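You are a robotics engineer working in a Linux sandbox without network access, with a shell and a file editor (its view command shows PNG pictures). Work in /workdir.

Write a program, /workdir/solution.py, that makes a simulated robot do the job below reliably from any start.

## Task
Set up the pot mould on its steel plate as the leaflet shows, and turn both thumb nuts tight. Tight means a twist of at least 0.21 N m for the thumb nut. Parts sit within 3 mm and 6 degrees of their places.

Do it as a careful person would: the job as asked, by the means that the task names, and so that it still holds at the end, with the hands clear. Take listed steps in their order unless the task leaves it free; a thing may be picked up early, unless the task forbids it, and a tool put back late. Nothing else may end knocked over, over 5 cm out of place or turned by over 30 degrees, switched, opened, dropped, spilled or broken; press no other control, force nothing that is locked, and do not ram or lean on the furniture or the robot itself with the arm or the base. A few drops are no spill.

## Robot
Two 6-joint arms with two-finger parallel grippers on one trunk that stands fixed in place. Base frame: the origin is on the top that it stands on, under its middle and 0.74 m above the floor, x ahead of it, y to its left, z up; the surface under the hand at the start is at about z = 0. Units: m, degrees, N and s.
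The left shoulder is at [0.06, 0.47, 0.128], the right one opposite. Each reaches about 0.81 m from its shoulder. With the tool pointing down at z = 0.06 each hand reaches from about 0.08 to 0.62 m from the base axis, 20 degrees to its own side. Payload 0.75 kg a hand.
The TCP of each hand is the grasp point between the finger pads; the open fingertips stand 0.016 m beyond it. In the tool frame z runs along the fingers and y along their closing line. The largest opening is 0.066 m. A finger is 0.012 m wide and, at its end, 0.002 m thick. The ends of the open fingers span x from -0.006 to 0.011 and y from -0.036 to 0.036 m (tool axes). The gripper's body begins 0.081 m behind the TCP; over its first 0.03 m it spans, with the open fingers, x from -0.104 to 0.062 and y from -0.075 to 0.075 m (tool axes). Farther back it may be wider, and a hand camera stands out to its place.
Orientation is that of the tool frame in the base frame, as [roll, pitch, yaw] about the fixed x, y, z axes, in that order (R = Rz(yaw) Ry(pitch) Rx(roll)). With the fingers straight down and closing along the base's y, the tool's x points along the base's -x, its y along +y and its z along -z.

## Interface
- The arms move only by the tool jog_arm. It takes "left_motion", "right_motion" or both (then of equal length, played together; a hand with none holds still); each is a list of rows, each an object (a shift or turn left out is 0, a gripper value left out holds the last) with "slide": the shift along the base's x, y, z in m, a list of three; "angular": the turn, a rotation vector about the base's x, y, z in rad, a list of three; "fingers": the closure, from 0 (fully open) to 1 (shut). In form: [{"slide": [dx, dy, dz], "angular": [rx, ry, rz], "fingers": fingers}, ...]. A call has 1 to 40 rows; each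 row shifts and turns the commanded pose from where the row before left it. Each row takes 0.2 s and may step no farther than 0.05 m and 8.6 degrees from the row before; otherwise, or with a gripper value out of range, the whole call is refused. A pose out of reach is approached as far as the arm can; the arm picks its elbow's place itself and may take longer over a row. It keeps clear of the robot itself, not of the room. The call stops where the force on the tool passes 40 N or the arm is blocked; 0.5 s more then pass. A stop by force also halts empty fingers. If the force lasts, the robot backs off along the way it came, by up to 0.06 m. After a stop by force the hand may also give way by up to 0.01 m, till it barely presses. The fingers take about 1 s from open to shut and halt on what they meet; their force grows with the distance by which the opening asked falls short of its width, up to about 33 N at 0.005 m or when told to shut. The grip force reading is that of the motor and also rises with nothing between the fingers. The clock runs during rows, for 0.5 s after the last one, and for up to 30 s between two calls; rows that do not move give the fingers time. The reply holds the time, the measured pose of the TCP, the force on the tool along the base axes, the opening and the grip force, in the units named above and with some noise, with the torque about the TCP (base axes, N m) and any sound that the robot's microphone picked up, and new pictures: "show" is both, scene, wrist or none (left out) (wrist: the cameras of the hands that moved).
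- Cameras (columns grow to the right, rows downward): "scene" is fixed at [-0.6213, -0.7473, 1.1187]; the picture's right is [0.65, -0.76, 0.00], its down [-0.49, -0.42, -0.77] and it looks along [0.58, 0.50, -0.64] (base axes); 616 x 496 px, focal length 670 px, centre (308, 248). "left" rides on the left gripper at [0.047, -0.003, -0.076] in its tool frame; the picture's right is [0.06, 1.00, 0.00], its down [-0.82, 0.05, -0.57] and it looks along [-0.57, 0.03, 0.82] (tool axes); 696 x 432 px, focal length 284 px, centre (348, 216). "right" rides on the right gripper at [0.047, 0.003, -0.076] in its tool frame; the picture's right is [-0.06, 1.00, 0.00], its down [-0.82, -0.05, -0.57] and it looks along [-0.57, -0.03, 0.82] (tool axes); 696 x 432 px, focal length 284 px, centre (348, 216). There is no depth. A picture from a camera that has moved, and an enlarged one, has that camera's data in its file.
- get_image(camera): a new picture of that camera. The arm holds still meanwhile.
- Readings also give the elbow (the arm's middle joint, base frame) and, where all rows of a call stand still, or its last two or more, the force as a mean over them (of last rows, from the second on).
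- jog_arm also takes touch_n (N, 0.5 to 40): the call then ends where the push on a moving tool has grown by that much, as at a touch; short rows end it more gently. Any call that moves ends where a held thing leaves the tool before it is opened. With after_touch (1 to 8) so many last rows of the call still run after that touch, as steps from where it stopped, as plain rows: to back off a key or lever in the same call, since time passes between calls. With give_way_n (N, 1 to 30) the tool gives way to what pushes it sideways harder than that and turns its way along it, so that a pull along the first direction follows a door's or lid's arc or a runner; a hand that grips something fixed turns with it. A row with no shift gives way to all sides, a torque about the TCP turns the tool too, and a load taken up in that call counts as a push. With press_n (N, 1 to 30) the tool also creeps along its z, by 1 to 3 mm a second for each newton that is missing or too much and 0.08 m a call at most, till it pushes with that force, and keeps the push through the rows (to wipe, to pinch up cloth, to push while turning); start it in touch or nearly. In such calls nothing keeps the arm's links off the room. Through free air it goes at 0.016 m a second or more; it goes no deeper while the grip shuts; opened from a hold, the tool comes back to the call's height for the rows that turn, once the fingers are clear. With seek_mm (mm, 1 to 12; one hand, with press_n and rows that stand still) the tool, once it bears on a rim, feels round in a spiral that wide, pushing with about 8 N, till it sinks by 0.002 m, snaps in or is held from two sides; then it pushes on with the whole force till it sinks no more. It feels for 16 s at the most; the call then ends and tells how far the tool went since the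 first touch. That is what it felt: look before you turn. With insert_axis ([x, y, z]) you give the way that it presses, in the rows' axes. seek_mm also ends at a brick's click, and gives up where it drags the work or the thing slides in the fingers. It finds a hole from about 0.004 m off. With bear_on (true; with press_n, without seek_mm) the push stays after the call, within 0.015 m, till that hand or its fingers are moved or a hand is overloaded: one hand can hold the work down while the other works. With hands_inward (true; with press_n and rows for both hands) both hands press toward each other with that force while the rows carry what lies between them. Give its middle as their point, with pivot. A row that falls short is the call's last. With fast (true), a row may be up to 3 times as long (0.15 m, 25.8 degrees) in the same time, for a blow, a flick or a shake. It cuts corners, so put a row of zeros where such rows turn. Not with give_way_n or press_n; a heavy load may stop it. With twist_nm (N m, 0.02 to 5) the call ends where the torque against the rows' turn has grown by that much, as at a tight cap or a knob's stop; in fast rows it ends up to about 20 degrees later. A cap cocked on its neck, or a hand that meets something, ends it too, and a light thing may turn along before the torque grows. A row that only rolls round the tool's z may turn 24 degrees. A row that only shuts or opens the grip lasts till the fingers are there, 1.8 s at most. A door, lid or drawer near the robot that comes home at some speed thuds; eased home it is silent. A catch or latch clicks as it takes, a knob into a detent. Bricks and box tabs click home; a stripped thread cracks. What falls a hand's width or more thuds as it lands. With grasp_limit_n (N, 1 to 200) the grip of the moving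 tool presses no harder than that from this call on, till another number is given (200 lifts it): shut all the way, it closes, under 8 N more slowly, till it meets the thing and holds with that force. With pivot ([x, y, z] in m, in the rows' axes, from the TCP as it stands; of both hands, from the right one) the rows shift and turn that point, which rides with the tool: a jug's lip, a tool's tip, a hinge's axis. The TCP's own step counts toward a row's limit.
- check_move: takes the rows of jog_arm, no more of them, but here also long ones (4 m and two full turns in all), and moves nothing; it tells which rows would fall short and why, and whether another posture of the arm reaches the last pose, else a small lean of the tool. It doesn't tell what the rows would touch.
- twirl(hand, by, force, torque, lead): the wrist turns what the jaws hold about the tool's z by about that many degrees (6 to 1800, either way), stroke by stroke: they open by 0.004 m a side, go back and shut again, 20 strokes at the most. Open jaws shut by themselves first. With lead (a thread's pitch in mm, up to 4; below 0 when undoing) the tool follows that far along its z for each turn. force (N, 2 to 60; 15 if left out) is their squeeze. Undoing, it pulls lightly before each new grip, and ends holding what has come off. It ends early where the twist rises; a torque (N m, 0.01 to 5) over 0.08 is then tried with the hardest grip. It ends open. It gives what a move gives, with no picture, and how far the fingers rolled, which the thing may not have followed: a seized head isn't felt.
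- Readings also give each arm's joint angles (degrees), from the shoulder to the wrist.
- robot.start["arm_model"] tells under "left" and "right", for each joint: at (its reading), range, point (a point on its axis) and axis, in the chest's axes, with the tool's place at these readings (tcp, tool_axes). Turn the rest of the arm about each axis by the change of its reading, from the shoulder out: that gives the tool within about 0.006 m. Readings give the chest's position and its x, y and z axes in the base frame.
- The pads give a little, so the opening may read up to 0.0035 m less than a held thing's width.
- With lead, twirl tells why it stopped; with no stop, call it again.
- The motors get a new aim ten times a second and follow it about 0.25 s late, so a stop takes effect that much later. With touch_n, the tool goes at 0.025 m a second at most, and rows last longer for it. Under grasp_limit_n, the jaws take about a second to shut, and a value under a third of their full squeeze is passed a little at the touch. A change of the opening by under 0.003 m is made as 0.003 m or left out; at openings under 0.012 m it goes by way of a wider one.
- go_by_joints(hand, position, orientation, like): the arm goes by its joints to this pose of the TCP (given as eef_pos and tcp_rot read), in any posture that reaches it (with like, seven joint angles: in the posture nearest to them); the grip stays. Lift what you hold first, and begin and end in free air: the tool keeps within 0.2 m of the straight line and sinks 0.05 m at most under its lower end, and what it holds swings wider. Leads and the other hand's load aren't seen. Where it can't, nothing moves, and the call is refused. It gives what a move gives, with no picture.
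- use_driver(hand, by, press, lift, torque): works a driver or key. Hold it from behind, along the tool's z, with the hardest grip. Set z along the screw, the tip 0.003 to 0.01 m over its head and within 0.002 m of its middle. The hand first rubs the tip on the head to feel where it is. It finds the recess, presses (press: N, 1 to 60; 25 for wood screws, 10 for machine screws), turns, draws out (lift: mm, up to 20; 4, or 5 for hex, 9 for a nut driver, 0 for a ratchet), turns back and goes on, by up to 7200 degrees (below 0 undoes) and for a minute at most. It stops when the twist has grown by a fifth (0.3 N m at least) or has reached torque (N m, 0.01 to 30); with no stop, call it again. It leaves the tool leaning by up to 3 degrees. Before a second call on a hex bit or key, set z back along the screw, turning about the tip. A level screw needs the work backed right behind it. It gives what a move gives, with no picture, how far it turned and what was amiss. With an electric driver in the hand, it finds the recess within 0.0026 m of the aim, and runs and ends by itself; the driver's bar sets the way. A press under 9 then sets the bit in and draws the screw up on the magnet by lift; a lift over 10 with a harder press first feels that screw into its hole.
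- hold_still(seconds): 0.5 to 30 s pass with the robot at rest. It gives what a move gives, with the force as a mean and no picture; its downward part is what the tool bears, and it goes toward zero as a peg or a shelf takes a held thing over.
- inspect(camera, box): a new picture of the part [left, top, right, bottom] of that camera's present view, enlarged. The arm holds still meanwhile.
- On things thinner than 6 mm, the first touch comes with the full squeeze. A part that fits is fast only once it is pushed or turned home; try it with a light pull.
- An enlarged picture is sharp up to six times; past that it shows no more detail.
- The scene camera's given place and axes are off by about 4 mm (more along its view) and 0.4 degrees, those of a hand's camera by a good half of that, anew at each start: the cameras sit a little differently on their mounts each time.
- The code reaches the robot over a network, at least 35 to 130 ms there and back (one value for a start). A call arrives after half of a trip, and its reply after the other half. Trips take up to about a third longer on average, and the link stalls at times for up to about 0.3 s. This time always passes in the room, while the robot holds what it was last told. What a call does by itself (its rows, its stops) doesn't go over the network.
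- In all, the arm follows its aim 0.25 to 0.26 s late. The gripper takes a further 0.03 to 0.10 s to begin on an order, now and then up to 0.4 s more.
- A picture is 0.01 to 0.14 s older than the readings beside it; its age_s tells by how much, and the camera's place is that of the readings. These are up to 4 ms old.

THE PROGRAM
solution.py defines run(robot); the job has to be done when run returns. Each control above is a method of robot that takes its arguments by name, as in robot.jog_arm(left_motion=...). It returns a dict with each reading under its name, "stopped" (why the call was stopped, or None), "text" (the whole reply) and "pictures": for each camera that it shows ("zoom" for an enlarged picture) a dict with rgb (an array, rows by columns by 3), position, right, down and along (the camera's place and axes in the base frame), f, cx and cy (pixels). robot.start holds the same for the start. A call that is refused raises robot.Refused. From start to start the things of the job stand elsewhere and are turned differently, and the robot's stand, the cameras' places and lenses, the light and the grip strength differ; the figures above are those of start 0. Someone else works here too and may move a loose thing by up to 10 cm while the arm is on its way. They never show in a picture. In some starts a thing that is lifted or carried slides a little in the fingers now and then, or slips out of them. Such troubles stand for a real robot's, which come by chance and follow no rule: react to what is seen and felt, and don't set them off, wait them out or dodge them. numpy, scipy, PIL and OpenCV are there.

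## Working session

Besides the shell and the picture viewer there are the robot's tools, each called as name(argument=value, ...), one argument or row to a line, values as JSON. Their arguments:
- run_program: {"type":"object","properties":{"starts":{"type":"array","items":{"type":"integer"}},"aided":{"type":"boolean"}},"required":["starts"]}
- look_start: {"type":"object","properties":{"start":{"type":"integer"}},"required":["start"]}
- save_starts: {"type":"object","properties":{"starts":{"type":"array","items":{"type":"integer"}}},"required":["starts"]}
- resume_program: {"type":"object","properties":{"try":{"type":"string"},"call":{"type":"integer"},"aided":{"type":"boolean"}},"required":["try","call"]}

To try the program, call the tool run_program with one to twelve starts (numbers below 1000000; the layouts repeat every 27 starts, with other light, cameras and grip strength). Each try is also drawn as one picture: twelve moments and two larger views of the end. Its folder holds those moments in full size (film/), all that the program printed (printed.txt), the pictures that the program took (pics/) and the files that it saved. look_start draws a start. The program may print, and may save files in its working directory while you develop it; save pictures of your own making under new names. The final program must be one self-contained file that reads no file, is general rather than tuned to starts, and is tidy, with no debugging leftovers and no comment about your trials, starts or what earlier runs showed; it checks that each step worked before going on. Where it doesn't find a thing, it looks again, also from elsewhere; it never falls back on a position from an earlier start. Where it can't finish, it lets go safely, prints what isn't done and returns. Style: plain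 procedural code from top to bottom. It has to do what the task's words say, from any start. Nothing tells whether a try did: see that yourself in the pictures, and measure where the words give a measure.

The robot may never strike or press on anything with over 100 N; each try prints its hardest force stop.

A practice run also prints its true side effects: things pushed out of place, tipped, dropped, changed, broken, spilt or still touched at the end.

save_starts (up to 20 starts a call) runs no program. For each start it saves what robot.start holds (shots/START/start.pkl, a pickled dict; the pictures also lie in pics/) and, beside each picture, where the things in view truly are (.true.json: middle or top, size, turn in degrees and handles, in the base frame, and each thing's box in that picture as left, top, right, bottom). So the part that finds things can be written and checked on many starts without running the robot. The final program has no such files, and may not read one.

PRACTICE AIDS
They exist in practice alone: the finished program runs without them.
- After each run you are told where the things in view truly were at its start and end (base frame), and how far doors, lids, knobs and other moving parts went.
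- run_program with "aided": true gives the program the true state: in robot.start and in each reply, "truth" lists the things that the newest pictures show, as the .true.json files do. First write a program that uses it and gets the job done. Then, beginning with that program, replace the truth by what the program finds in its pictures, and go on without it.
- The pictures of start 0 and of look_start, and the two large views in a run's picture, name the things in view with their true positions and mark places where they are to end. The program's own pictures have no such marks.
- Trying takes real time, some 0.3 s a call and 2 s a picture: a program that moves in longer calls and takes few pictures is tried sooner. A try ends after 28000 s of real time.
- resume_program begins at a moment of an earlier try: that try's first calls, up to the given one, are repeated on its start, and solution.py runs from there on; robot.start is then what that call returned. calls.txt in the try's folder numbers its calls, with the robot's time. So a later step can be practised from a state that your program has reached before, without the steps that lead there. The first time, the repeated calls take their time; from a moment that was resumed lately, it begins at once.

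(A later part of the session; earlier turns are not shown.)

```bash
cd /workdir && cat src/head.py src/job.py
```

```text
import itertools

import cv2
import numpy as np
from scipy.linalg import block_diag
from scipy.optimize import least_squares
from scipy.spatial import ConvexHull
from scipy.spatial.transform import Rotation

MM = 0.001

# ---------------------------------------------------------------- moving one part

TIPS = np.array([(-8, 0, 16), (12, 0, 16)]) * MM
# The height over the plate's foot at which each kind first meets the mould on its way down.
ENTRY = {"core": 0.022, "long wall": 0.016, "end wall": 0.072, "collar": 0.072, "bar": 0.102, "pin": 0.086, "nut": 0.102}
# How nearly (mm) each kind has to be lined up for that, along and across itself.
AIM = {"core": (1, 1), "long wall": (0.7, 0.6), "end wall": (1, 0.4), "collar": (0.8, 0.8), "bar": (0.6, 0.6),
       "pin": (0.6, 0.6), "nut": (0.6, 0.6)}


def hang(thing, parent):
    thing["T"], thing["parent"] = (pose() if parent is None else inv(world(parent))) @ world(thing), parent


def foot_of(part):
    """The corners of the part's foot, in the frame that it hangs on."""
    x, y = 0.85 * part["shape"]["corners"][:, :2].max(0)
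    return carry(part["T"], [(-x, -y, 0), (-x, y, 0), (x, -y, 0), (x, y, 0)])


def post_watcher(arm, part, end, rise, postures):
    """Bring the other hand to where it sees the part's end from the side and is clear of these postures of the arm."""
    watcher = other_arm(arm)
    low, high = part["shape"]["corners"].min(0), part["shape"]["corners"].max(0)
    points = carry(end, [(x, 0, z) for x in (low[0], 0, high[0]) for z in (rise - 0.02, rise, rise + 0.7 * high[2])])
    heading = outward(watcher, end[:3, 3])
    if high[0] > 0.03:
        askew = (heading - yaw_of(end)) % 180 - 90
        heading -= askew - np.clip(askew, -45, 45)
    planned = [body for q in postures for body in arm_bodies(arm, q)]
    for _ in range(2):
        q = viewpoint(watcher, points, 0.27, 35, heading, standing() + planned + arm_bodies(arm))
        if q is not None and travel(watcher, q):
            return
        make_way(arm, arm_bodies(watcher))
    make_way(watcher, planned)


def take(arm, part, plan):
    """Grip the part and lift it. Tells whether the hand has it."""
    grip, planned_at = plan["T"], world(part)
    reach(arm, plan["up"][-1], FULL_OPENING)
    if not look_at_part(arm, part):
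        part["failures"].append(((arm["side"], plan["number"]), planned_at))
        part["T"] = None
    if not all_in_place(arm):
        return False
    change = gap(planned_at, world(part))
    if np.linalg.norm(change[:3]) > 0.006 or np.linalg.norm(change[3:]) > 0.1:
        return False
    goal = world(part) @ grip
    depth = min(corners_of(part)[:, 2].max() - carry(goal, TIPS)[:, 2].min(), 0.012 * len(plan["up"]) - 0.03)
    top = off_part(goal, 0.012 * (len(plan["up"]) - 1))
    set_fingers(arm, plan["opening"])
    there = (slide(arm, off_part(goal, depth + 0.016), learn=1.0) and settle(arm, off_part(goal, depth + 0.006), TIPS, gauge(goal, 1.2, 0.7))
             and dip(arm, goal))
    log("  at grip", there, fmt(gap(goal, arm["hand"]["T"])))  #DEV
    if there:
        set_fingers(arm, 0)
    log("  gripped", arm["opening"], fmt(gap(goal, arm["hand"]["T"])))  #DEV
    if not there or abs(arm["opening"] - plan["width"] + 0.001) > 0.004:
        part["failures"].append(((arm["side"], plan["number"]), planned_at))
        set_fingers(arm, plan["opening"])
        slide(arm, top)
        return False
    part["origin"] = world(part)
    hang(part, arm["hand"])
    part["T"] = nudged(inv(grip), gap(inv(grip), part["T"]) * (1, 0, 1, 0, 1, 0))
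    arm["held"] = part
    slide(arm, off_part(goal, 0.015), 0.004)
    slide(arm, top, learn=1.0)
    log("  lifted", arm["opening"], fmt(gap(top, arm["hand"]["T"])))  #DEV
    return True


def lower(arm, goal, beyond=0.0015):
    """Go down to the goal, or that far beyond it, till something holds the hand up."""
    start = aimed_pose(arm)
    way = gap(start, goal)
    z, lag = start[2, 3], arm["hand"]["T"][2, 3] - start[2, 3]
    while (left := arm["hand"]["T"][2, 3] - goal[2, 3]) > -beyond:
        z -= 0.0045
        aim = nudged(start, way * min((start[2, 3] - z) / np.clip(-way[2], 1e-4, 0.015), 1))
        aim[2, 3] = z
        went = dip(arm, aim)
        behind = arm["hand"]["T"][2, 3] - z
        log("   lower", f"{(z - goal[2, 3]) * 1e3:.1f} lag {lag * 1e3:.1f}", fmt(gap(aim, arm["hand"]["T"])), CELL["reply"][arm["side"] + "_wrist_force"])  #DEV
        if not went or behind - lag > (0.004 if left < 0.004 else 0.006):
            break
        lag += np.clip(behind - lag, -0.001, 0.0005)


def let_go(arm, part, opening, rise):
    hang(part, None)
    arm["held"] = None
    start = aimed_pose(arm)
    set_fingers(arm, opening)
    slide(arm, off_part(start, 0.03), 0.004)
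    slide(arm, off_part(start, rise), learn=1.0)


def look_in_hand(arm, part):
    """Measure the held part, which may have slid or swung between the pads. Tells whether it was seen."""
    by_faces = "wall" in part["kind"] and abs(part["T"][1, 1]) > 0.9
    doubt, before = spread((1, 0.05, 1), (0.003, 1, 0.1)) if by_faces else spread(2, 2), part["T"]
    for step in (1, 2.5):
        slid = pose_grid(before, PAD, ranged(8, 1) * step, [0], ranged(10, 1) * step, [0], ranged(14, 1) * step, [0])
        if look_at_work(arm, part, (before[None], doubt), (slid, doubt)):
            return True
        part["T"] = before
    return False


def place_for(part, plan):
    """Where the part is to go, by what was last seen of the mould."""
    places = seats_for(part["kind"]) if plan["seated"] else [plan["end"]]
    return min(places, key=lambda place: np.linalg.norm(gap(place, plan["end"])))


def goal_over(arm, part, plan, height):
    """The hand's pose that holds the part this high over its place. If that is far from the plan, its way is checked anew."""
    place, grip = place_for(part, plan), inv(part["T"])
    change = gap(plan["end"] @ plan["T"], place @ grip)
    if np.linalg.norm(change[:3]) > 0.008 or np.linalg.norm(change[3:]) > 0.09:
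        way = way_up(arm["side"], part, lifted(place, plan["fall"]), grip, arm["opening"], -0.002, 0.048)
        log("  changed", fmt(change), bool(way))  #DEV
        watcher = arm_bodies(other_arm(arm))
        if not way or any(room_at(arm["side"], q, gripper_balls(arm["opening"]), watcher, 0.01) < -0.002 for q in way):
            raise Failed(f"the {part['kind']} has slid too far in the fingers")
    return lifted(place, height) @ grip


def line_up(arm, part, plan, height):
    """Hold the part this high over its place, by sight."""
    allowed = gauge(plan["end"], *(AIM[part["kind"]] if plan["seated"] else (1, 1) if lean_of(plan["end"]) > 1 else (2.5, 2.5)))
    goal = goal_over(arm, part, plan, height)
    slide(arm, lifted(goal, 0.01), learn=1.0)
    for attempt in range(4):
        if not any(settle(arm, goal, foot_of(part), allowed) for _ in range(2)):
            raise Failed(f"something holds the {arm['side']} arm up")
        if not look_in_hand(arm, part) and plan["seated"]:
            raise Failed(f"the {part['kind']} can't be made out in the fingers")
        goal = goal_over(arm, part, plan, height)
        miss = sideways_miss(arm, goal, foot_of(part), allowed)
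        log("  line up", fmt(gap(pose(), inv(place_for(part, plan)) @ lifted(world(part), -height))), f"miss {miss:.2f}")  #DEV
        if miss < 1.2 + 0.3 * attempt:
            break


def enter(arm, part, mouth):
    """Dip the part, lined up, into its seat, whose mouth is at this height. Tells whether its whole foot went in."""
    depth = world(part)[2, 3] - mouth + 0.0048
    for step in (depth, 0.004):
        if not dip(arm, lifted(aimed_pose(arm), -step)):
            break
        look_in_hand(arm, part)
        depths = mouth - carry(arm["hand"]["T"], foot_of(part))[:, 2]
        log("  dip", part["kind"], (depths * 1e3).round(1), fmt(gap(pose(), inv(place_for(part, {"seated": True, "end": world(part)})) @ world(part))))  #DEV
        if depths.min() > 0.003:
            return True
        if np.ptp(depths) > 0.003:
            break
    return False


def sits_at(part, place):
    """Whether the part has gone all the way down to this place."""
    off = inv(place) @ world(part)
    aside = np.linalg.norm((carry(off, part["shape"]["middle"]) - part["shape"]["middle"])[:2])
    if part["kind"] == "nut":
        return aside < 0.003 and off[2, 3] < 0.004 and lean_of(off) < 9
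    corners = part["shape"]["corners"]
    in_line = part["kind"] == "pin" or abs(yaw_of(off)) < 4
    return aside < 0.0035 and abs(carry(off, corners) - corners)[:, 2].max() < 0.0026 and lean_of(off) < 4 and in_line


def levelled(part, place):
    """The part's pose with the height and lean of this place."""
    middle = part["shape"]["middle"]
    T = pose(carry(part["T"], middle), turn((0, 0, gap(place, part["T"])[5])) @ place[:3, :3]) @ pose(-middle)
    return lifted(T, place[2, 3] - T[2, 3])


def push_to_rim(arm, wall, place):
    """Move the long wall outward along the floor of the recess, so that the end walls find room."""
    for _ in range(4):
        inward = carry(inv(place) @ arm["hand"]["T"], foot_of(wall))[:, 1].mean()
        log("  inward", round(inward * 1e3, 1))  #DEV
        if inward < 0:
            break
        dip(arm, pose(-place[:3, 1] * 0.002) @ aimed_pose(arm))
        look_in_hand(arm, wall)
    ease_off(arm)


def bring_down(arm, part, plan):
    """Lower the part to its place, or to the height from which it slides there."""
    fall = plan["fall"]
    for attempt in range(3):
        if (attempt or fall) and world(part)[2, 3] < plan["end"][2, 3] + 1.4 * fall + 0.004:
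            break
        lower(arm, lifted(place_for(part, plan), fall) @ inv(part["T"]), -0.002 if fall else 0.0015)
        ease_off(arm)
        look_in_hand(arm, part)
        log("  held at", fmt(gap(pose(), inv(place_for(part, plan)) @ world(part))))  #DEV
    if plan["seated"] and part["kind"] == "long wall":
        push_to_rim(arm, part, place_for(part, plan))


def put(arm, part, plan):
    """Carry the part to the plan's end and set it there."""
    kind, posted = part["kind"], other_arm(arm)["aim"]
    rise = ENTRY[kind] - plan["end"][2, 3] if plan["seated"] else 0.0
    reach(arm, plan["down"][-1])
    if other_arm(arm)["aim"] is not posted:
        post_watcher(arm, part, plan["end"], rise, [plan["down"][0]])
    look_in_hand(arm, part)
    for _ in range(10):
        line_up(arm, part, plan, rise + 0.004)
        if not plan["seated"] or enter(arm, part, ENTRY[kind]):
            break
        slide(arm, lifted(aimed_pose(arm), 0.02), 0.004)
        look_in_hand(arm, part)
    else:
        raise Failed(f"the {kind} doesn't go into its seat")
    bring_down(arm, part, plan)
    end = place_for(part, plan)
    let_go(arm, part, plan["free"], 0.012 * (len(plan["down"]) - 1))
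    heights, near = np.arange(0, max(world(part)[2, 3] - end[2, 3], 0) / MM + 3), end[:3, 3]
    part["T"] = end if plan["seated"] else levelled(part, end)
    level = pose_grid(part["T"], near, ranged(2, 0.5), ranged(2, 0.5), [0], [0], [0], ranged(3, 1))
    askew = pose_grid(part["T"], near, ranged(2, 1), ranged(2, 1), heights, [0], [0], ranged(3, 1.5))
    seen = look_at_work(arm, part, (level, UPRIGHT_SPREAD if lean_of(end) < 1 else spread(2, 2)), (askew, spread(2, 2)))
    log("  RESULT", kind, seen, sits_at(part, end), fmt(gap(pose(), inv(end) @ part["T"])), spy(part, True))  #DEV
    part["fell"] = not seen or lean_of(part["T"]) > 4
    if not seen:
        part["T"] = None
    elif not plan["seated"]:
        part["T"] = levelled(part, end)


# ---------------------------------------------------------------- turning a nut

NUT_SEAT, NUT_RISE, THREAD_PITCH = 0.086, 0.04, 0.00125
NUT_TWIST = 0.33


def hand_on_nut(nut, heading, tilt, height):
    middle = np.r_[world(nut)[:2, 3], height + (16 + 0.02 * abs(tilt)) * MM]
    return pose(middle) @ spin("z", heading) @ spin("y", tilt) @ spin("x", 180) @ pose((0, 0, -PAD[2]))


def plan_strokes(nut):
    """The hand, its tilt and the range of its headings for turning the nut."""
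    bodies, gripper, options = standing(nut), gripper_balls(FULL_OPENING), []
    for side, tilt in itertools.product(ARMS, TILTS):
        sweep = []
        for heading in range(0, 720, 5):
            low, high = (reachable(side, hand_on_nut(nut, heading, tilt, NUT_SEAT + rise)) for rise in (0, NUT_RISE))
            usable = low is not None and high is not None and room_at(side, low, gripper, bodies) > 0.002
            if sweep and (not usable or abs(low - sweep[-1][1]).max() > 0.5):
                span = sweep[-1][0] - sweep[0][0]
                if span >= 50:
                    cost = (tilt / 25) ** 2 + 2 / (span // 45) + np.mean([strain(q) for _, q in sweep])
                    options.append((cost, side, tilt, sweep[0][0], sweep[-1][0]))
                sweep = []
            if usable:
                sweep.append((heading, low))
    if not options:
        raise Failed("no hand can turn the nut")
    return min(options)[1:]


def look_at_nut(arm, nut):
    guesses = pose_grid(nut["T"], nut["T"][:3, 3], [0], [0], ranged(6, 1), [0], [0], ranged(21, 3))
    if not look_at_work(arm, nut, (guesses, spread((0.05, 0.05, 2), (0.003, 0.003, 4)))):
        nut["doubted"] = nut["fell"] = True
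        raise Failed("a nut isn't on its stud")


def swing(arm, nut, tilt, start, stop, rise=0.0, **stops):
    """Lead the hand round the nut's axis from one heading to another, on the nut or this far over it."""
    height, shares = world(nut)[2, 3], np.linspace(0, 1, int(abs(stop - start) / 10) + 2)[1:]
    sink = THREAD_PITCH * max(start - stop, 0) / 360
    poses = [hand_on_nut(nut, start + (stop - start) * k, tilt, max(height - sink * k, NUT_SEAT) + rise) for k in shares]
    return move(arm, [joints_to(arm, T) for T in poses], 0.03 if rise else 0.012, 0.0, turning=bool(tilt or rise), **stops)


def grip_nut(arm, nut, heading, tilt):
    """Come down on the nut and grip it by two flats. Tells whether the fingers have it so."""
    goal = hand_on_nut(nut, heading, tilt, world(nut)[2, 3])
    slide(arm, lifted(goal, 0.024), learn=1.0)
    if not settle(arm, lifted(goal, 0.014), TIPS, gauge(goal, 0.8, 1)) or not dip(arm, goal):
        return False
    if not tilt:
        arm["way"] = np.zeros(6)
        move(arm, [joints_to(arm, goal)], learn=0.0, turning=False)
    set_fingers(arm, 0)
    log("   nut gripped", arm["opening"], fmt(gap(goal, arm["hand"]["T"])))  #DEV
    return abs(arm["opening"] - GRIPS["nut"][0]["width"] + 0.0008) < 0.0012


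def twist_home(arm, nut, tilt, heading, last, running):
    """Turn the nut in small steps while the wrist's twist grows. Gives the heading and whether it got tight."""
    width, twists = arm["opening"], [0]
    while heading - 2 >= last and len(twists) < 25:
        swing(arm, nut, tilt, heading, heading - 2)
        heading -= 2
        twists.append(-arm["twist"] - running)
        log("   twist", round(heading), round(twists[-1], 2), arm["opening"], fmt(gap(hand_on_nut(nut, heading, tilt, world(nut)[2, 3]), arm["hand"]["T"])))  #DEV
        if min(twists[-2:]) > NUT_TWIST or (arm["opening"] > width + 0.0004 and max(twists) > 0.8 * NUT_TWIST):
            return heading, True
    return heading, False


def tighten(nut):
    """Turn the nut down its stud, stroke by stroke, till the wrist feels it tight."""
    side, tilt, last, first = plan_strokes(nut)
    log("PLAN tighten", side, tilt, last, first)  #DEV
    arm, running, near, tight, heading = ARMS[side], [0.1], False, False, first
    above = reachable(side, hand_on_nut(nut, first, tilt, NUT_SEAT + NUT_RISE))
    sweep = [reachable(side, hand_on_nut(nut, heading, tilt, NUT_SEAT)) for heading in range(last, first + 1, 5)]
    post_watcher(arm, nut, world(nut), 0, [above] + sweep[::5] + sweep[-1:])
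    reach(arm, above, FULL_OPENING)
    for _ in range(12 + 3000 // (first - last - 25)):
        look_at_nut(arm, nut)
        height, start = world(nut)[2, 3], first - (first - yaw_of(world(nut)) - 22.5) % 45
        log("  nut at", round(height * 1e3, 1), round(yaw_of(world(nut))), spy(nut))  #DEV
        if tight and height < NUT_SEAT + 0.0012:
            nut["tight"] = True
            log("  RESULT tighten", fmt(gap(pose(), nut["T"])), spy(nut, True))  #DEV
            return
        swing(arm, nut, tilt, heading, start, NUT_SEAT + NUT_RISE - height)
        heading, tight = start, False
        if grip_nut(arm, nut, start, tilt):
            if near:
                heading, tight = twist_home(arm, nut, tilt, start, last, np.median(running))
                near = heading - 2 < last and -arm["twist"] > np.median(running) + 0.1
            else:
                near = not swing(arm, nut, tilt, start, last, twist_nm=0.15)
                running += [-arm["twist"]] * (not near)
                heading = last + (yaw_of(arm["hand"]["T"]) - last + 10) % 360 - 10
                log("   stroke", round(start), round(heading), near, round(-arm["twist"], 2), arm["opening"], fmt(gap(hand_on_nut(nut, heading, tilt, height), arm["hand"]["T"])))  #DEV
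        set_fingers(arm, FULL_OPENING)
        height = max(height - THREAD_PITCH * (start - heading) / 360, NUT_SEAT)
        nut["T"] = inv(CELL["plate"]["T"]) @ flat(*world(nut)[:2, 3], heading - 22.5, height)
        slide(arm, hand_on_nut(nut, heading, tilt, NUT_SEAT + NUT_RISE), 0.006)
    raise Failed("a nut doesn't come tight")


# ---------------------------------------------------------------- the job

ORDER = ("core", "long wall", "end wall", "collar", "bar", "pin", "nut")
SEATS = {"core": [flat(0, 0, yaw, 0.01) for yaw in (0, 180)],
         "long wall": [spin("z", yaw) @ flat(0, -0.0462, 0, 0.01) for yaw in (0, 180)],
         "collar": [flat(0, 0, yaw, 0.0395) for yaw in (0, 180)],
         "bar": [flat(0, 0, yaw, 0.072) for yaw in (0, 180)],
         "pin": [flat(x, 0, yaw, 0.0435) for x in (-0.026, 0.026) for yaw in range(0, 360, 30)],
         "nut": [flat(x, 0, yaw, 0.094) for x in (-0.108, 0.108) for yaw in range(0, 360, 45)]}


def seated(kind):
    return [thing for thing in THINGS if thing["kind"] == kind and thing["parent"] is CELL["plate"]]


def groove_seats():
    """The end walls' places between the grooves of the long walls, as these stand."""
    grooves = np.array([sorted(carry(wall["T"], [(-0.066, 0.004, 0.04), (0.066, 0.004, 0.04)]).tolist())
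                        for wall in seated("long wall")])
    return [flat(*(a + b)[:2] / 2, np.degrees(np.arctan2(*(b - a)[1::-1])) + yaw, 0.01)
            for a, b in zip(*grooves) for yaw in (0, 180)]


def seats_for(kind):
    """The free seats for this kind, in the base frame."""
    seats = groove_seats() if kind == "end wall" else SEATS[kind]
    return [CELL["plate"]["T"] @ seat for seat in seats
            if all(np.linalg.norm(gap(seat, thing["T"])[:2]) > 0.02 for thing in seated(kind))]


def take_seat(part):
    """Count the part to the mould if it sits in one of the free seats. Tells whether it does."""
    seats = [seat for seat in seats_for(part["kind"]) if sits_at(part, seat)]
    if seats:
        seat = min(seats, key=lambda place: np.linalg.norm(gap(place, part["T"])))
        part.update(T=seat if part["kind"] == "end wall" else levelled(part, seat), fell=False)
        hang(part, CELL["plate"])
    return bool(seats)


def lies_on_plate(part):
    return (abs(carry(inv(CELL["plate"]["T"]) @ world(part), part["shape"]["points"])[:, :2]) < (0.13, 0.08)).all(1).any()


def move_one(parts, seats):
    """Make the next move that brings one of these parts to one of the seats or, without seats, to a free spot."""
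    kind = parts[0]["kind"]
    plans = [(plan_move(part, seats), part) for part in parts]
    plans = [(plan, part) for plan, part in plans if plan]
    if not plans:
        for part in parts:
            part.update(doubted=True, failures=[], fell=part["fell"] or lies_on_plate(part))
        raise Failed(f"no hand can bring the {kind} to its seat")
    plan, part = min(plans, key=lambda pair: pair[0]["cost"])
    arm, origin = ARMS[plan["side"]], world(part)
    log("PLAN", kind, plan["side"], "seated" if plan["seated"] else "transfer", f"tilt {180 - lean_of(plan['T']):.0f} cost {plan['cost']:.1f} grip {(carry(plan['T'], PAD) * 1e3).round()}", world(part)[:3, 3].round(3), plan["end"][:3, 3].round(3), plan["end"][2, :3].round(1))  #DEV
    rise = ENTRY[kind] - plan["end"][2, 3] if plan["seated"] else 0
    post_watcher(arm, part, plan["end"], rise, [plan[way][k] for way in ("up", "down") for k in (0, -1)])
    try:
        if take(arm, part, plan):
            put(arm, part, plan)
    except Failed:
        part["failures"].append(((plan["side"], plan["number"]), origin))
        raise


def next_step():
    """Do the next thing that the job needs. Tells whether there was one."""
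    if not all(known(thing) for thing in THINGS):
        survey()
        return True
    loose = [thing for kind in ORDER for thing in THINGS if thing["kind"] == kind and thing["parent"] is None]
    due = [part for part in loose if part["kind"] == loose[0]["kind"]]
    if any(take_seat(part) for part in due):
        return True
    strays = sorted(filter(lies_on_plate, loose), key=lambda part: -middle_of(part)[2])
    slack = [nut for nut in seated("nut") if not nut["tight"]]
    if strays:
        move_one(strays[:1], seats_for(due[0]["kind"]) if len(strays) == 1 and strays[0]["kind"] == due[0]["kind"] else [])
    elif slack:
        tighten(slack[0])
    elif due:
        move_one(due, seats_for(due[0]["kind"]))
    return bool(slack or loose)


# ---------------------------------------------------------------- setbacks

def back_out(arm):
    """Take the hand straight up, with what it holds, over all the parts."""
    if not arm["held"]:
        set_fingers(arm, min(max(arm["opening"], 0.012) + 0.008, FULL_OPENING))
    lowest = corners_of(*arm["fingers"].values(), *[arm["held"]] * bool(arm["held"]))[:, 2].min()
    for rise in np.arange(OVER_PARTS - lowest, 0, -0.02):
        if reachable(arm["side"], off_part(aimed_pose(arm), rise)) is not None:
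            slide(arm, off_part(aimed_pose(arm), rise), 0.005)
            break


def set_down(arm):
    """Put what the hand holds back where it was, or on a free spot, and if need be turned as it hangs."""
    part = arm["held"]
    look_in_hand(arm, part)
    origin, grip, free = part["origin"], inv(part["T"]), min(arm["opening"] + 0.01, FULL_OPENING)
    spots = [origin] if room_between(load_balls(part["shape"], origin), standing()) > 0.005 else []
    for rest in (origin, world(part)):
        spots += [spot for group in itertools.islice(free_spots(part, [rest]), 100) for spot in group]
    for spot in spots:
        down = way_up(arm["side"], part, spot, grip, free, 0.0005, 0.048)
        if down:
            log("PLAN set down", part["kind"], spot[:3, 3].round(3), spot[2, :3].round(2))  #DEV
            post_watcher(arm, part, spot, 0, [down[0], down[-1]])
            put(arm, part, {"T": grip, "end": spot, "down": down, "free": free, "seated": False, "fall": 0.0})
            return
    raise Failed(f"there is no room for the {part['kind']}")


def recover():
    """Free the hands, and forget the places that are in doubt. What stood on a doubted part has to be found anew as well."""
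    for arm in ARMS.values():
        back_out(arm)
    for arm in ARMS.values():
        if arm["held"]:
            set_down(arm)
    for kind, later in zip(ORDER, range(1, len(ORDER))):
        if any(part["doubted"] for part in seated(kind)):
            for part in (part for other in ORDER[later:] for part in seated(other)):
                part["doubted"] = part["fell"] = True
    for thing in THINGS:
        if thing["doubted"]:
            thing.update(T=None, parent=None, doubted=False, tight=False)


def assemble():
    """Work through the job. After a setback, go on from what is then seen."""
    setbacks, upset = 0, False
    for _ in range(120):
        checkpoint()  #DEV
        try:
            if upset:
                recover()
                upset = False
            elif not next_step():
                return
        except (Failed, CELL["robot"].Refused, np.linalg.LinAlgError) as trouble:
            log("SETBACK", trouble)  #DEV
            setbacks, upset = setbacks + 1, True
            if setbacks > 12:
                raise
    raise Failed("the parts don't stay in their seats")


def withdraw(arm):
    """Lower what the hand still holds till it bears on something, let it go, and raise the arm."""
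    part = arm["held"]
    if part:
        lower(arm, lifted(arm["hand"]["T"], -corners_of(part)[:, 2].min()))
        let_go(arm, part, min(arm["opening"] + 0.01, FULL_OPENING), 0.04)
    back_out(arm)
    make_way(arm, arm_bodies(other_arm(arm)))


# ---------------------------------------------------------------- from the start to the end

def begin(robot):
    start = robot.start
    THINGS[:] = [dict(node(None, SHAPES[kind]), kind=kind, fell=False, doubted=False, tight=False, failures=[]) for kind in KINDS]
    CELL.update({"robot": robot, "fixtures": node(pose(), FIXTURES), "plate": THINGS[0], "sightings": [],
                 "floor": OVER_ALL, "back limit": 0.9, "side limit": SIDE_WALL - 0.02})
    ARMS.update({side: new_arm(side, start) for side in SHOULDER})
    cameras = {"scene": node(camera_pose(start["pictures"]["scene"])), **{side: ARMS[side]["camera"] for side in ARMS}}
    CELL["lenses"] = {name: make_view(start["pictures"][name], cameras[name]) for name in cameras}


def get_bearings():
    """Find the plate and the leaflet, and learn both arms' errors."""
    plate, leaflet = THINGS[:2]
    views = first_look()
    for arm in ARMS.values():
        make_way(other_arm(arm), arm_bodies(arm))
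        views += calibrate(arm)
    log("calibrated", CELL["misfit"], CELL["plate"]["T"][:3, 3].round(4), yaw_of(CELL["plate"]["T"]), [np.degrees(a["errors"][:6]).round(1) for a in ARMS.values()])  #DEV
    fit_thing(views, leaflet, 24, spread(4, 1))
    CELL["back limit"], CELL["plate axis"] = corners_of(leaflet)[:, 0].max(), plate["T"][:3, 0]


def run(robot):
    begin(robot)
    troubles = (Failed, robot.Refused, np.linalg.LinAlgError)
    try:
        get_bearings()
        assemble()
    except troubles as trouble:
        print("Stopped:", trouble)
        log("FAILED", trouble)  #DEV
    for arm in ARMS.values():
        try:
            withdraw(arm)
        except troubles as trouble:
            print(f"The {arm['side']} arm stays where it is:", trouble)
    undone = [f"seat the {part['kind']}" for part in THINGS if part["kind"] in ORDER and part["parent"] is not CELL["plate"]]
    undone += ["tighten the nut" for part in THINGS if part["kind"] == "nut" and not part["tight"]]
    print("Not done: " + ", ".join(undone) if undone else "The mould is set up and both nuts are tight.")
```

```bash
cd /workdir && cat src/plan.py src/room.py src/dev.py
```

```text
# ---------------------------------------------------------------- choosing grips and viewpoints

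PAD = np.array([2, 0, 6]) * MM
SIGHT_LEAN = 10
TILTS = (0, -10, 10, -20, 20, -28, 28, -36, 36, -45, 45)
SIDE_TILTS = [side + tilt for side in (90, -90) for tilt in (0, -15, 15, -30, 30)]
NUT_FLATS = np.arange(22.5, 360, 45)
# The turns that stand a part on end, or in which the round kinds lie.
ON_END = {"nut": [spin("x", 90) @ spin("z", side) for side in NUT_FLATS], "pin": [spin("y", 85)]}


def grips_on(width, release, places, headings=(0, 180), roll=0, cost=0.0, tilts=TILTS):
    """Tool poses in a part's frame with the pads' middle at these places, coming from its top rolled about its x.

    width lies between the pads, and the further opening release frees the part."""
    return [{"T": pose(np.array(place) * MM) @ spin("x", roll) @ spin("z", heading) @ spin("y", tilt) @ spin("x", 180)
             @ pose(-PAD), "width": width * MM, "free": min((width + release) * MM, FULL_OPENING),
             "cost": cost + abs(place[0]) / 22 + (((tilt + 45) % 90 - 45) / 25) ** 2}
            for place in places for heading in headings for tilt in tilts]


def along(xs, y, z):
    return [(sign * x, y, z) for x in xs for sign in ((1, -1) if x else (1,))]


def grips_all_round(width, height, depth, inset, xs):
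    """The grips on the bottom and the sides of a block that has fallen over."""
    return (grips_on(width, 10, along(xs, 0, depth), roll=180)
            + grips_on(height, 10, along(xs, inset, height / 2), roll=-90)
            + grips_on(height, 10, along(xs, -inset, height / 2), roll=90))


GRIPS = {
    "core": grips_on(56, 10, along((0, 20, 38), 0, 33)) + grips_all_round(56, 46, 13, 12, (0, 25)),
    "long wall": grips_on(12, 7, along((0, 15, 30, 50, 68), 0, 50)) + grips_all_round(12, 62, 12, 4, (0, 25, 50)),
    "end wall": grips_on(10, 6, along((0, 12, 30), 0, 54)) + grips_all_round(10, 62, 10, 5, (0, 22)),
    "collar": ([grip for z in (12.5, 16.5, 18, 19) for grip in grips_on(31.9, 8, [(0, -68.65, z), (0, 68.65, z)], cost=z / 10 - 1.2)]
               + grips_on(24, 8, [(0, -73, 10), (0, 73, 10)], (90, 270), cost=6)),
    "bar": grips_on(26, 10, along((0, 15, 45, 70), 0, 12)) + grips_all_round(26, 14, 2, 10, (0, 20, 45)),
    "pin": grips_on(17.8, 10, [(0, 0, 57)], range(0, 360, 30)) + grips_on(17.8, 10, [(0, 0, 50)], tilts=SIDE_TILTS),
    "nut": (grips_on(29.6, 9, [(0, 0, 17)], NUT_FLATS) + grips_on(29.6, 9, [(0, 0, 8)], NUT_FLATS, 180)
            + grips_on(29.6, 9, [(0, 0, 12)], NUT_FLATS, tilts=SIDE_TILTS)),
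}

# These kinds are let go this far over their seats, to slide down by themselves: a hand would tip the long walls.
FALL = {"end wall": 0.025, "collar": 0.0275}


def strain(q):
    """A cost that grows as the joints near the ends of their ranges."""
    slack = np.degrees(np.minimum(q - LOWEST_JOINTS, HIGHEST_JOINTS - q))
    return (np.maximum(1 - slack / 18, 0) ** 2).sum() + (q[3] / 1.5) ** 2 + 0.2 * (q[5] / np.pi) ** 2


def off_part(tool, distance):
    """The tool's pose moved upward along the faces of its fingers."""
    way = np.array([0, 0, 1]) - tool[2, 1] * tool[:3, 1]
    return pose(tool[:3, 3] + distance * way / np.linalg.norm(way), tool[:3, :3])


def way_up(side, part, place, grip, opening, room, rise):
    """The joints from the grip on a part at this place up into the open, or None if that way isn't clear."""
    gripper, bodies = gripper_balls(opening), standing(part)
    loaded = np.r_[gripper, gripper_balls(FULL_OPENING), load_balls(part["shape"], inv(grip))]
    path = []
    for height in np.arange(0, 0.19, 0.012):
        q = reachable(side, off_part(place @ grip, height))
        if q is None or room_at(side, q, gripper, bodies) < min(room + 0.05 * height, TRAVEL_ROOM):
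            return None
        path.append(q)
        if (height >= rise and room_at(side, q, loaded, bodies) >= TRAVEL_ROOM
                and room_between(moved_balls(tool_pose(side, q), gripper), [node(place, part["shape"])]) >= TRAVEL_ROOM):
            return path
    return None


def standoff(tool, grip):
    """How far the tool has to stay back from this pose to keep its fingertips off the table."""
    tips = [(x, y, 0.016) for x in (-0.004, 0.01) for y in (-grip["free"] / 2, grip["free"] / 2)]
    return max(0.002 - carry(tool, tips)[:, 2].min(), 0) / -tool[2, 2]


def failed_grips(part, place):
    """The hands and grips that have failed on the part at about this place."""
    return [grip for grip, T in part["failures"] if np.linalg.norm(gap(T, place) * (1, 1, 1, 0.05, 0.05, 0.05)) < 0.015]


def best_move(part, start, ends, most_cost=20, seated=False):
    """The easiest way for one hand to take the part from the start to one of the ends, or None."""
    options, failed, fall = [], failed_grips(part, start), seated * FALL.get(part["kind"], 0.0)
    for side, (number, grip) in itertools.product(ARMS, enumerate(GRIPS[part["kind"]])):
        tool = start @ grip["T"]
        usable = tool[2, 2] < -0.55 and grip["cost"] < most_cost and (side, number) not in failed
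        first = reachable(side, lifted(tool, 0.05)) if usable else None
        for end in ends if first is not None else ():
            there = end @ grip["T"]
            last = reachable(side, lifted(there, 0.05)) if there[2, 2] < -0.6 and abs(there[2, 1]) < 0.1 else None
            if last is not None and (back := np.ceil(max(standoff(tool, grip), standoff(there, grip)) / MM)) < 8:
                total = grip["cost"] + strain(first) + strain(last) + 0.1 * abs(first[5] - last[5]) + (back / 6) ** 2
                options.append((total + 3 * abs(tool[2, 1]), side, number, back, end))
    options.sort(key=lambda option: option[0])
    best = {"cost": most_cost}
    for spare, room, extra in ((0.016, 0.005, 0), (0.008, 0.002, 1.0)):
        ways = part["ways"].setdefault((start.tobytes(), spare), {})
        for cost, side, number, back, end in options[:400]:
            if cost + extra >= best["cost"]:
                break
            grip = GRIPS[part["kind"]][number]
            T, opening = grip["T"] @ pose((0, 0, -back * MM)), min(grip["width"] + spare, FULL_OPENING)
            if (side, number, back) not in ways:
                clear = room_between(moved_balls(T, HAND_BALLS), [node(pose(), part["shape"])]) > 0.004
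                ways[side, number, back] = clear and way_up(side, part, start, T, opening, room, 0.06)
            down = ways[side, number, back] and way_up(side, part, lifted(end, fall), T, grip["free"], 0.0008, 0.048)
            if down:
                best = dict(grip, T=T, cost=cost + extra, side=side, number=number, end=end, opening=opening,
                            up=ways[side, number, back], down=down, seated=seated, fall=fall)
    return best if "side" in best else None


def free_spots(part, rests):
    """Groups of places on the table with room for the part in these turns and for the fingers, the handiest first."""
    bodies = standing(part)
    rests = on_table(np.array([pose(-rest[:3, :3] @ part["shape"]["middle"], rest[:3, :3]) for rest in rests]), part["shape"])
    around, all_alike = load_balls(part["shape"], rests[0]), part["kind"] in ON_END and lean_of(rests[0]) < 1
    places = [np.array([x, y]) for x in np.arange(0.09, min(0.55, CELL["back limit"] - 0.1), 0.03)
              for y in np.arange(-0.33, 0.34, 0.03)]
    for x, y in sorted(places, key=lambda p: max(np.linalg.norm(p - shoulder[:2]) for shoulder in SHOULDER.values())):
        for yaw in (0,) if all_alike else (0, 45, 90, 135):
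            if room_between(moved_balls(flat(x, y, yaw), around), bodies) > 0.02:
                yield [flat(x, y, yaw + more) @ rest for more in range(0, 360, 45 if all_alike else 180) for rest in rests]


def by_way_of(part, rests, ends, seated=False, best=None):
    """The move to a free spot, in one of these turns, that makes the way to the ends easiest, unless best is easier."""
    for count, spots in enumerate(itertools.islice(free_spots(part, rests), 400)):
        limit = (best["cost"] if best else 24) - 2.5
        if limit < 1 or (best and count * len(spots) > 120):
            break
        first = best_move(part, world(part), spots, limit)
        onward = first and (best_move(part, first["end"], ends, limit - first["cost"], seated) if ends else {"cost": 0})
        if onward:
            best = dict(first, cost=first["cost"] + onward["cost"] + 2.5)
    return best


def plan_move(part, seats):
    """The next move of a part: to one of the seats, or to a spot from which that is easier. Without seats, to any spot.

    A part that lies on its side or its top is first stood on end, and if need be first moved into the open."""
    part["ways"] = {}
    best = by_way_of(part, [pose()], seats, True, best_move(part, world(part), seats, seated=True))
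    on_end = ON_END.get(part["kind"], [spin("y", 90), spin("y", -90)])
    lying = max((spin("x", angle) for angle in (90, 180, 270)), key=lambda rest: rest[2] @ world(part)[2])
    for rests, onward in ((on_end, [pose()]), ([lying], on_end)):
        if not best and lean_of(world(part)) > 45:
            ends = [spot for spots in itertools.islice(free_spots(part, onward), 0, 24, 3) for spot in spots]
            best = by_way_of(part, rests, ends)
    return best


def outward(arm, point):
    """The heading from the arm's shoulder to the point."""
    return np.degrees(np.arctan2(*(point - SHOULDER[arm["side"]])[1::-1]))


def viewpoint(arm, points, distance, dip, heading, bodies, roll=0):
    """Joints at which the camera sees the points past its fingers, about from this distance, dip and heading."""
    side, some, mount = arm["side"], carried_balls(arm), arm["camera"]["T"]
    middle, options = (points.min(0) + points.max(0)) / 2, []
    for swing, drop, stretch, twist in itertools.product((0, -18, 18, -40, 40, -75, 75), (0, -12, 12, -27, 27, 42),
                                                         (1, 0.8, 1.25), (0, -35, 35, -80, 80)):
        sight = pose(middle) @ spin("z", heading + swing) @ spin("y", 90 + dip + drop) @ pose((0, 0, -distance * stretch))
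        tool = sight @ spin("z", roll + twist) @ spin("y", SIGHT_LEAN) @ pose(-mount[:3, 3])
        q = reachable(side, tool)
        if q is not None:
            cost = (swing / 30) ** 2 + (drop / 25) ** 2 + ((stretch - 1) / 0.3) ** 2 + (twist / 70) ** 2 + strain(q)
            options.append((cost, q, tool))
    tall = [body for body in bodies if corners_of(body)[:, 2].max() > 0.125]
    best = (np.inf, None)
    for cost, q, tool in sorted(options, key=lambda option: option[0])[:300]:
        if cost < best[0] and room_at(side, q, some, bodies, 0.015) >= TRAVEL_ROOM:
            lens = dict(CELL["lenses"][side], camera=node(tool @ mount))
            fingers = [node(tool @ finger["T"], finger["shape"]) for finger in arm["fingers"].values()]
            seen = in_frame(lens, project(lens, points)[0], 8) & ~hidden((tool @ mount)[:3, 3], points, tall + fingers)
            if seen.any() and cost + 5 * (1 - seen.mean()) < best[0]:
                best = cost + 5 * (1 - seen.mean()), q
    return best[1]
# ---------------------------------------------------------------- keeping clear
# The moving arm is covered by balls (x, y, z, radius), which are tried against the shapes.

LOWEST_JOINTS = np.radians([-165, -90, 42, -115, 14, -166])
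HIGHEST_JOINTS = np.radians([165, 63, 160, 115, 119, 166])
LEVERS = np.array([0.55, 0.55, 0.45, 0.22, 0.28, 0.13])
TRAVEL_ROOM = 0.016


def balls(xs, ys, zs, radius):
    return np.array([(x, y, z, radius) for x in xs for y in ys for z in zs], float) * MM


UPPER_ARM_BALLS = np.r_[balls([0], [-30, 30], [160, 205, 250, 297], 27), balls([58], [-30, 30], [297], 27)]
FOREARM_BALLS = balls([0], [0], [50, 100, 150, 200, 250, 300], 50)
HAND_BALLS = np.r_[balls([-20, 20], [-58, -20, 20, 58], [-97, -120], 21), balls([0], [0], [-160], 48),
                   balls([-58, -84], [-7, 7], [-99, -127], 25), balls([47], [0], [-90], 21)]
FINGER_BALLS = MM * np.array([(x, y, 15 - d, 1) for d in (0, 7, 14, 22, 31, 42, 56, 75)
                              for x in np.linspace(max(min(-5, -0.39 * d), -30), min(10 + 0.26 * d, 32), 3)
                              for y in (1, min(1 + 0.38 * d, 27))])


def moved_balls(T, some):
    return np.c_[carry(T, some[:, :3]), some[:, 3]]


def gripper_balls(opening):
    finger = FINGER_BALLS + (0, opening / 2, 0, 0)
    return np.r_[HAND_BALLS, finger, finger * (1, -1, 1, 1)]


def load_balls(shape, in_hand):
    points = np.r_[shape["corners"][::2], shape["points"][::8]]
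    return moved_balls(in_hand, np.c_[points, np.zeros(len(points))])


def arm_bodies(arm, q=None):
    """The arm's shapes with its load, as it stands or at these joints."""
    frames = joint_frames(arm["side"], arm["q"] if q is None else q)
    bodies = [arm["hand"], *arm["fingers"].values()] + ([arm["held"]] if arm["held"] else [])
    if q is not None:
        bodies = [node(frames[6] @ inv(arm["hand"]["T"]) @ world(body), body["shape"]) for body in bodies]
    return bodies + [node(frames[1], UPPER_ARM_SHAPE), node(frames[2], FOREARM_SHAPE)]


def known(thing):
    return thing["T"] is not None and (thing["parent"] is None or known(thing["parent"]))


def standing(*but):
    """The fixtures and all known things that no hand holds."""
    left_out = [arm["held"] for arm in ARMS.values()] + list(but)
    return [CELL["fixtures"]] + [t for t in THINGS if known(t) and not any(t is u for u in left_out)]


def room_between(some, bodies):
    """The least distance of the balls from the bodies, up to 5 cm."""
    least = 0.05
    for body in bodies:
        shape = body["shape"]
        p = carry(inv(world(body)), some[:, :3])
        near = np.linalg.norm(p - shape["middle"], axis=1) - some[:, 3] < shape["radius"] + least
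        if near.any():
            depth = p[near] @ shape["planes"][:, :3].T + shape["planes"][:, 3]
            least = min(least, (np.maximum.reduceat(depth, shape["firsts"], 1).min(1) - some[near, 3]).min())
    return least


def room_at(side, q, tool_balls, bodies, spare=0.0):
    """How far the arm keeps from the bodies (less the spare), the table, the room's walls, itself and its waist's axis."""
    frames = joint_frames(side, q)
    upper, tool = moved_balls(frames[1], UPPER_ARM_BALLS), moved_balls(frames[6], tool_balls)
    some = np.r_[upper, moved_balls(frames[2], FOREARM_BALLS), tool]
    table = (some[:, 2] - some[:, 3])[len(upper):] - CELL["floor"]
    walls = np.minimum(CELL["side limit"] - some[:, 1], CELL["back limit"] - some[:, 0]) - some[:, 3]
    wrist_ahead = (frames[3][:2, 3] - SHOULDER[side][:2]) @ frames[0][:2, 0]
    return min(room_between(some, bodies) - spare, 3 * table.min(), walls.min() + TRAVEL_ROOM, wrist_ahead - 0.075,
               room_between(tool, [node(frames[1], UPPER_ARM_SHAPE)]), room_between(tool[tool[:, 3] > 0], [GUARD]))


def reachable(side, T):
    """The joints for this tool pose if they are well within their ranges, else None."""
    q = joints_for(side, T)
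    return q if q is not None and (q > LOWEST_JOINTS).all() and (q < HIGHEST_JOINTS).all() else None


def carried_balls(arm):
    held = arm["held"]
    some = gripper_balls(arm["opening"])
    return some if held is None else np.r_[some, load_balls(held["shape"], held["T"])]


def route(arm, goal):
    """Joints to pass through on a clear way to the goal, or None."""
    side, start, some = arm["side"], arm["q"], carried_balls(arm)
    bodies = standing() + arm_bodies(other_arm(arm))
    tight = [(q, room_at(side, q, some, bodies) - 0.003) for q in (start, goal)]

    def length(*stops):
        return np.linalg.norm(np.diff(stops, axis=0) * LEVERS, axis=1).sum()

    def clear(q):
        needed = min([TRAVEL_ROOM] + [room + 0.15 * length(q, end) for end, room in tight])
        return room_at(side, q, some, bodies) >= needed

    def open_between(a, b):
        shares = np.linspace(0, 1, int(length(a, b) / 0.014) + 2)
        return all(clear(a + (b - a) * share) for k in range(4) for share in shares[(2 + k) % 4::4])

    if tight[1][1] < -0.003:
        return None
    if open_between(start, goal):
        return [goal]
    random = np.random.default_rng(0)
    vias = start + random.uniform(-0.1, 1.1, (260, 1)) * (goal - start)
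    vias += random.normal(size=(260, 6)) * random.uniform(0.1, 0.7, (260, 1)) + (0, -0.1, -0.15, 0, 0, 0)
    from_start, to_goal = [], []
    for via in sorted(np.clip(vias, LOWEST_JOINTS, HIGHEST_JOINTS), key=lambda q: length(start, q, goal)):
        if not clear(via):
            continue
        leaves, arrives = open_between(start, via), open_between(via, goal)
        if leaves and arrives:
            return [via, goal]
        from_start += [via] * leaves
        to_goal += [via] * arrives
    pairs = sorted(((a, b) for a in from_start for b in to_goal), key=lambda pair: length(start, *pair, goal))
    return next(([a, b, goal] for a, b in pairs[:150] if open_between(a, b)), None)


def eased(a, b):
    return [a + (b - a) * t * t * (3 - 2 * t) for t in np.linspace(0, 1, 8)[1:]]


def travel(arm, goal, opening=None):
    """Go to these joints by a clear way. Tells whether the arm got there."""
    arm["trim"] = pose()
    update_arm(arm)
    for _ in range(3):
        stops = route(arm, goal)
        if stops is None:
            log("  no route", arm["side"], np.degrees(arm["q"]).round(), np.degrees(goal).round())  #DEV
            return False
        log("   route", arm["side"], [np.degrees(q).round() for q in [arm["q"]] + stops]) if len(stops) > 1 else None  #DEV
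        if move(arm, [q for a, b in zip([arm["q"]] + stops, stops) for q in eased(a, b)], opening=opening):
            return True
    return False


def raised(arm, inward, shoulder=-18, elbow=85, bend=105, roll=0):
    """The joints of a posture high over the table, swung inward by this many degrees."""
    return np.radians([-inward if arm["side"] == "left" else inward, shoulder, elbow, 0, bend, roll])


def make_way(arm, bodies):
    """Take the arm to a resting posture clear of these bodies."""
    for angles in itertools.product((15, 0, 35, -20), (-18, -5, -35), (85, 65, 105), (105, 70)):
        q = raised(arm, *angles)
        if room_at(arm["side"], q, carried_balls(arm), standing() + bodies, 0.025) >= TRAVEL_ROOM and travel(arm, q):
            return
    raise Failed(f"the {arm['side']} arm finds no clear way")


def reach(arm, goal, opening=None):
    """Go to these joints, if need be after the other arm has made way."""
    if not travel(arm, goal, opening):
        make_way(other_arm(arm), [body for q in np.linspace(arm["q"], goal, 4) for body in arm_bodies(arm, q)])
        if not travel(arm, goal, opening):
            raise Failed(f"the {arm['side']} arm finds no clear way")
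import pickle, time
LOG=open('log.txt','w'); KEPT=[0]
def log(*a): print(f"[{CELL.get('time',0):.0f}]",*a,file=LOG,flush=True)
def fmt(d): return ' '.join(f'{x:5.1f}' for x in d[:3]*1e3)+' /'+' '.join(f'{x:5.1f}' for x in np.degrees(d[3:]))
def log_move(arm,rows,reply):
    odd=[l for l in reply['text'].split('\n') if not l.startswith(('left_','right_','time_s','chest','stops so far','hardest press','head pan')) and 'joints allow' not in l]
    if odd: log('  !!',arm['side'],len(rows),odd,reply[arm['side']+'_joint angles'])
def keep(view,targets,tag):
    im=np.clip(view['rgb'],0,255).astype(np.uint8).copy(); bodies=all_bodies(); cols=((0,255,0),(255,0,255),(0,255,255),(255,255,0))
    for k,t in enumerate(targets):
        pts,tan=outline(view,t,bodies)
        if len(pts):
            for a in np.round(project(view,carry(world(t),pts))[0]).astype(int): im[a[1],a[0]]=cols[min(k,1)]
    KEPT[0]+=1; cv2.imwrite(f'k{KEPT[0]:03d}_{tag}.png',im[...,::-1]); LOG.write(f'k{KEPT[0]} ')
def spy(part,always=False):
    if part is None or 'truth' not in CELL['robot'].start or not(always or part['kind'] in SPY): return ''
    T=CELL['robot'].get_image(camera='scene')['truth']; m=middle_of(part)
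    t=min(T,key=lambda t:np.linalg.norm(np.array(t['centre'])-m)+(0 if part['kind'].split()[0] in t['name'] else 1))
    return f"TRUE {t['name']} {t['centre']} yaw {t['yaw']} tilt {t['tilt']} {t['foot_top_z']}"
SPY=()

class Counting:
    def __init__(s,r,n=0): s.r=r; s.n=n; s.start=r.start; s.Refused=r.Refused
    def __getattr__(s,name):
        def call(**k):
            s.n+=1; return getattr(s.r,name)(**k)
        return call
def checkpoint():
    n=CELL['robot'].n; log('CK',n)
    cell={k:v for k,v in CELL.items() if k not in('robot','reply')}
    cell['lenses']={k:{a:b for a,b in v.items() if not isinstance(a,tuple) and a not in('rgb','tone')} for k,v in CELL['lenses'].items()}
    for x in THINGS: x.pop('ways',None)
    pickle.dump((ARMS,THINGS,cell),open(f'ck{n}.pkl','wb'))
_run=run
RESUME=None
def run(robot):
    t0=time.time()
    try:
        if RESUME is None: _run(Counting(robot))
        else:
            a,t,c=pickle.load(open(f'/workdir/{RESUME[0]}/ck{RESUME[1]}.pkl','rb'))
            ARMS.update(a); THINGS[:]=t; CELL.update(c); CELL['robot']=Counting(robot,RESUME[1])
            for x in THINGS:
                x['shape']=SHAPES[x['kind']]
                for k,v in (('fell',False),('doubted',False),('tight',False),('failures',[])): x.setdefault(k,v)
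            CELL.setdefault('side limit',0.58); CELL.setdefault('plate axis',np.array([1,0,0]))
            try: assemble()
            except Failed as e: print('Not done:',e); log('FAILED',e)
    finally:
        log('END real',round(time.time()-t0),'cpu',round(time.process_time()))
def dump(part,wide,close):
    strip=lambda vs:[{k:v for k,v in w.items() if k in('rgb','camera','f','centre','size','robot')} for w in vs]
    pickle.dump((THINGS,[t is part for t in THINGS].index(True),strip(wide),strip(close),CELL['back limit']),open(f'close{CELL["robot"].n}.pkl','wb'))
```

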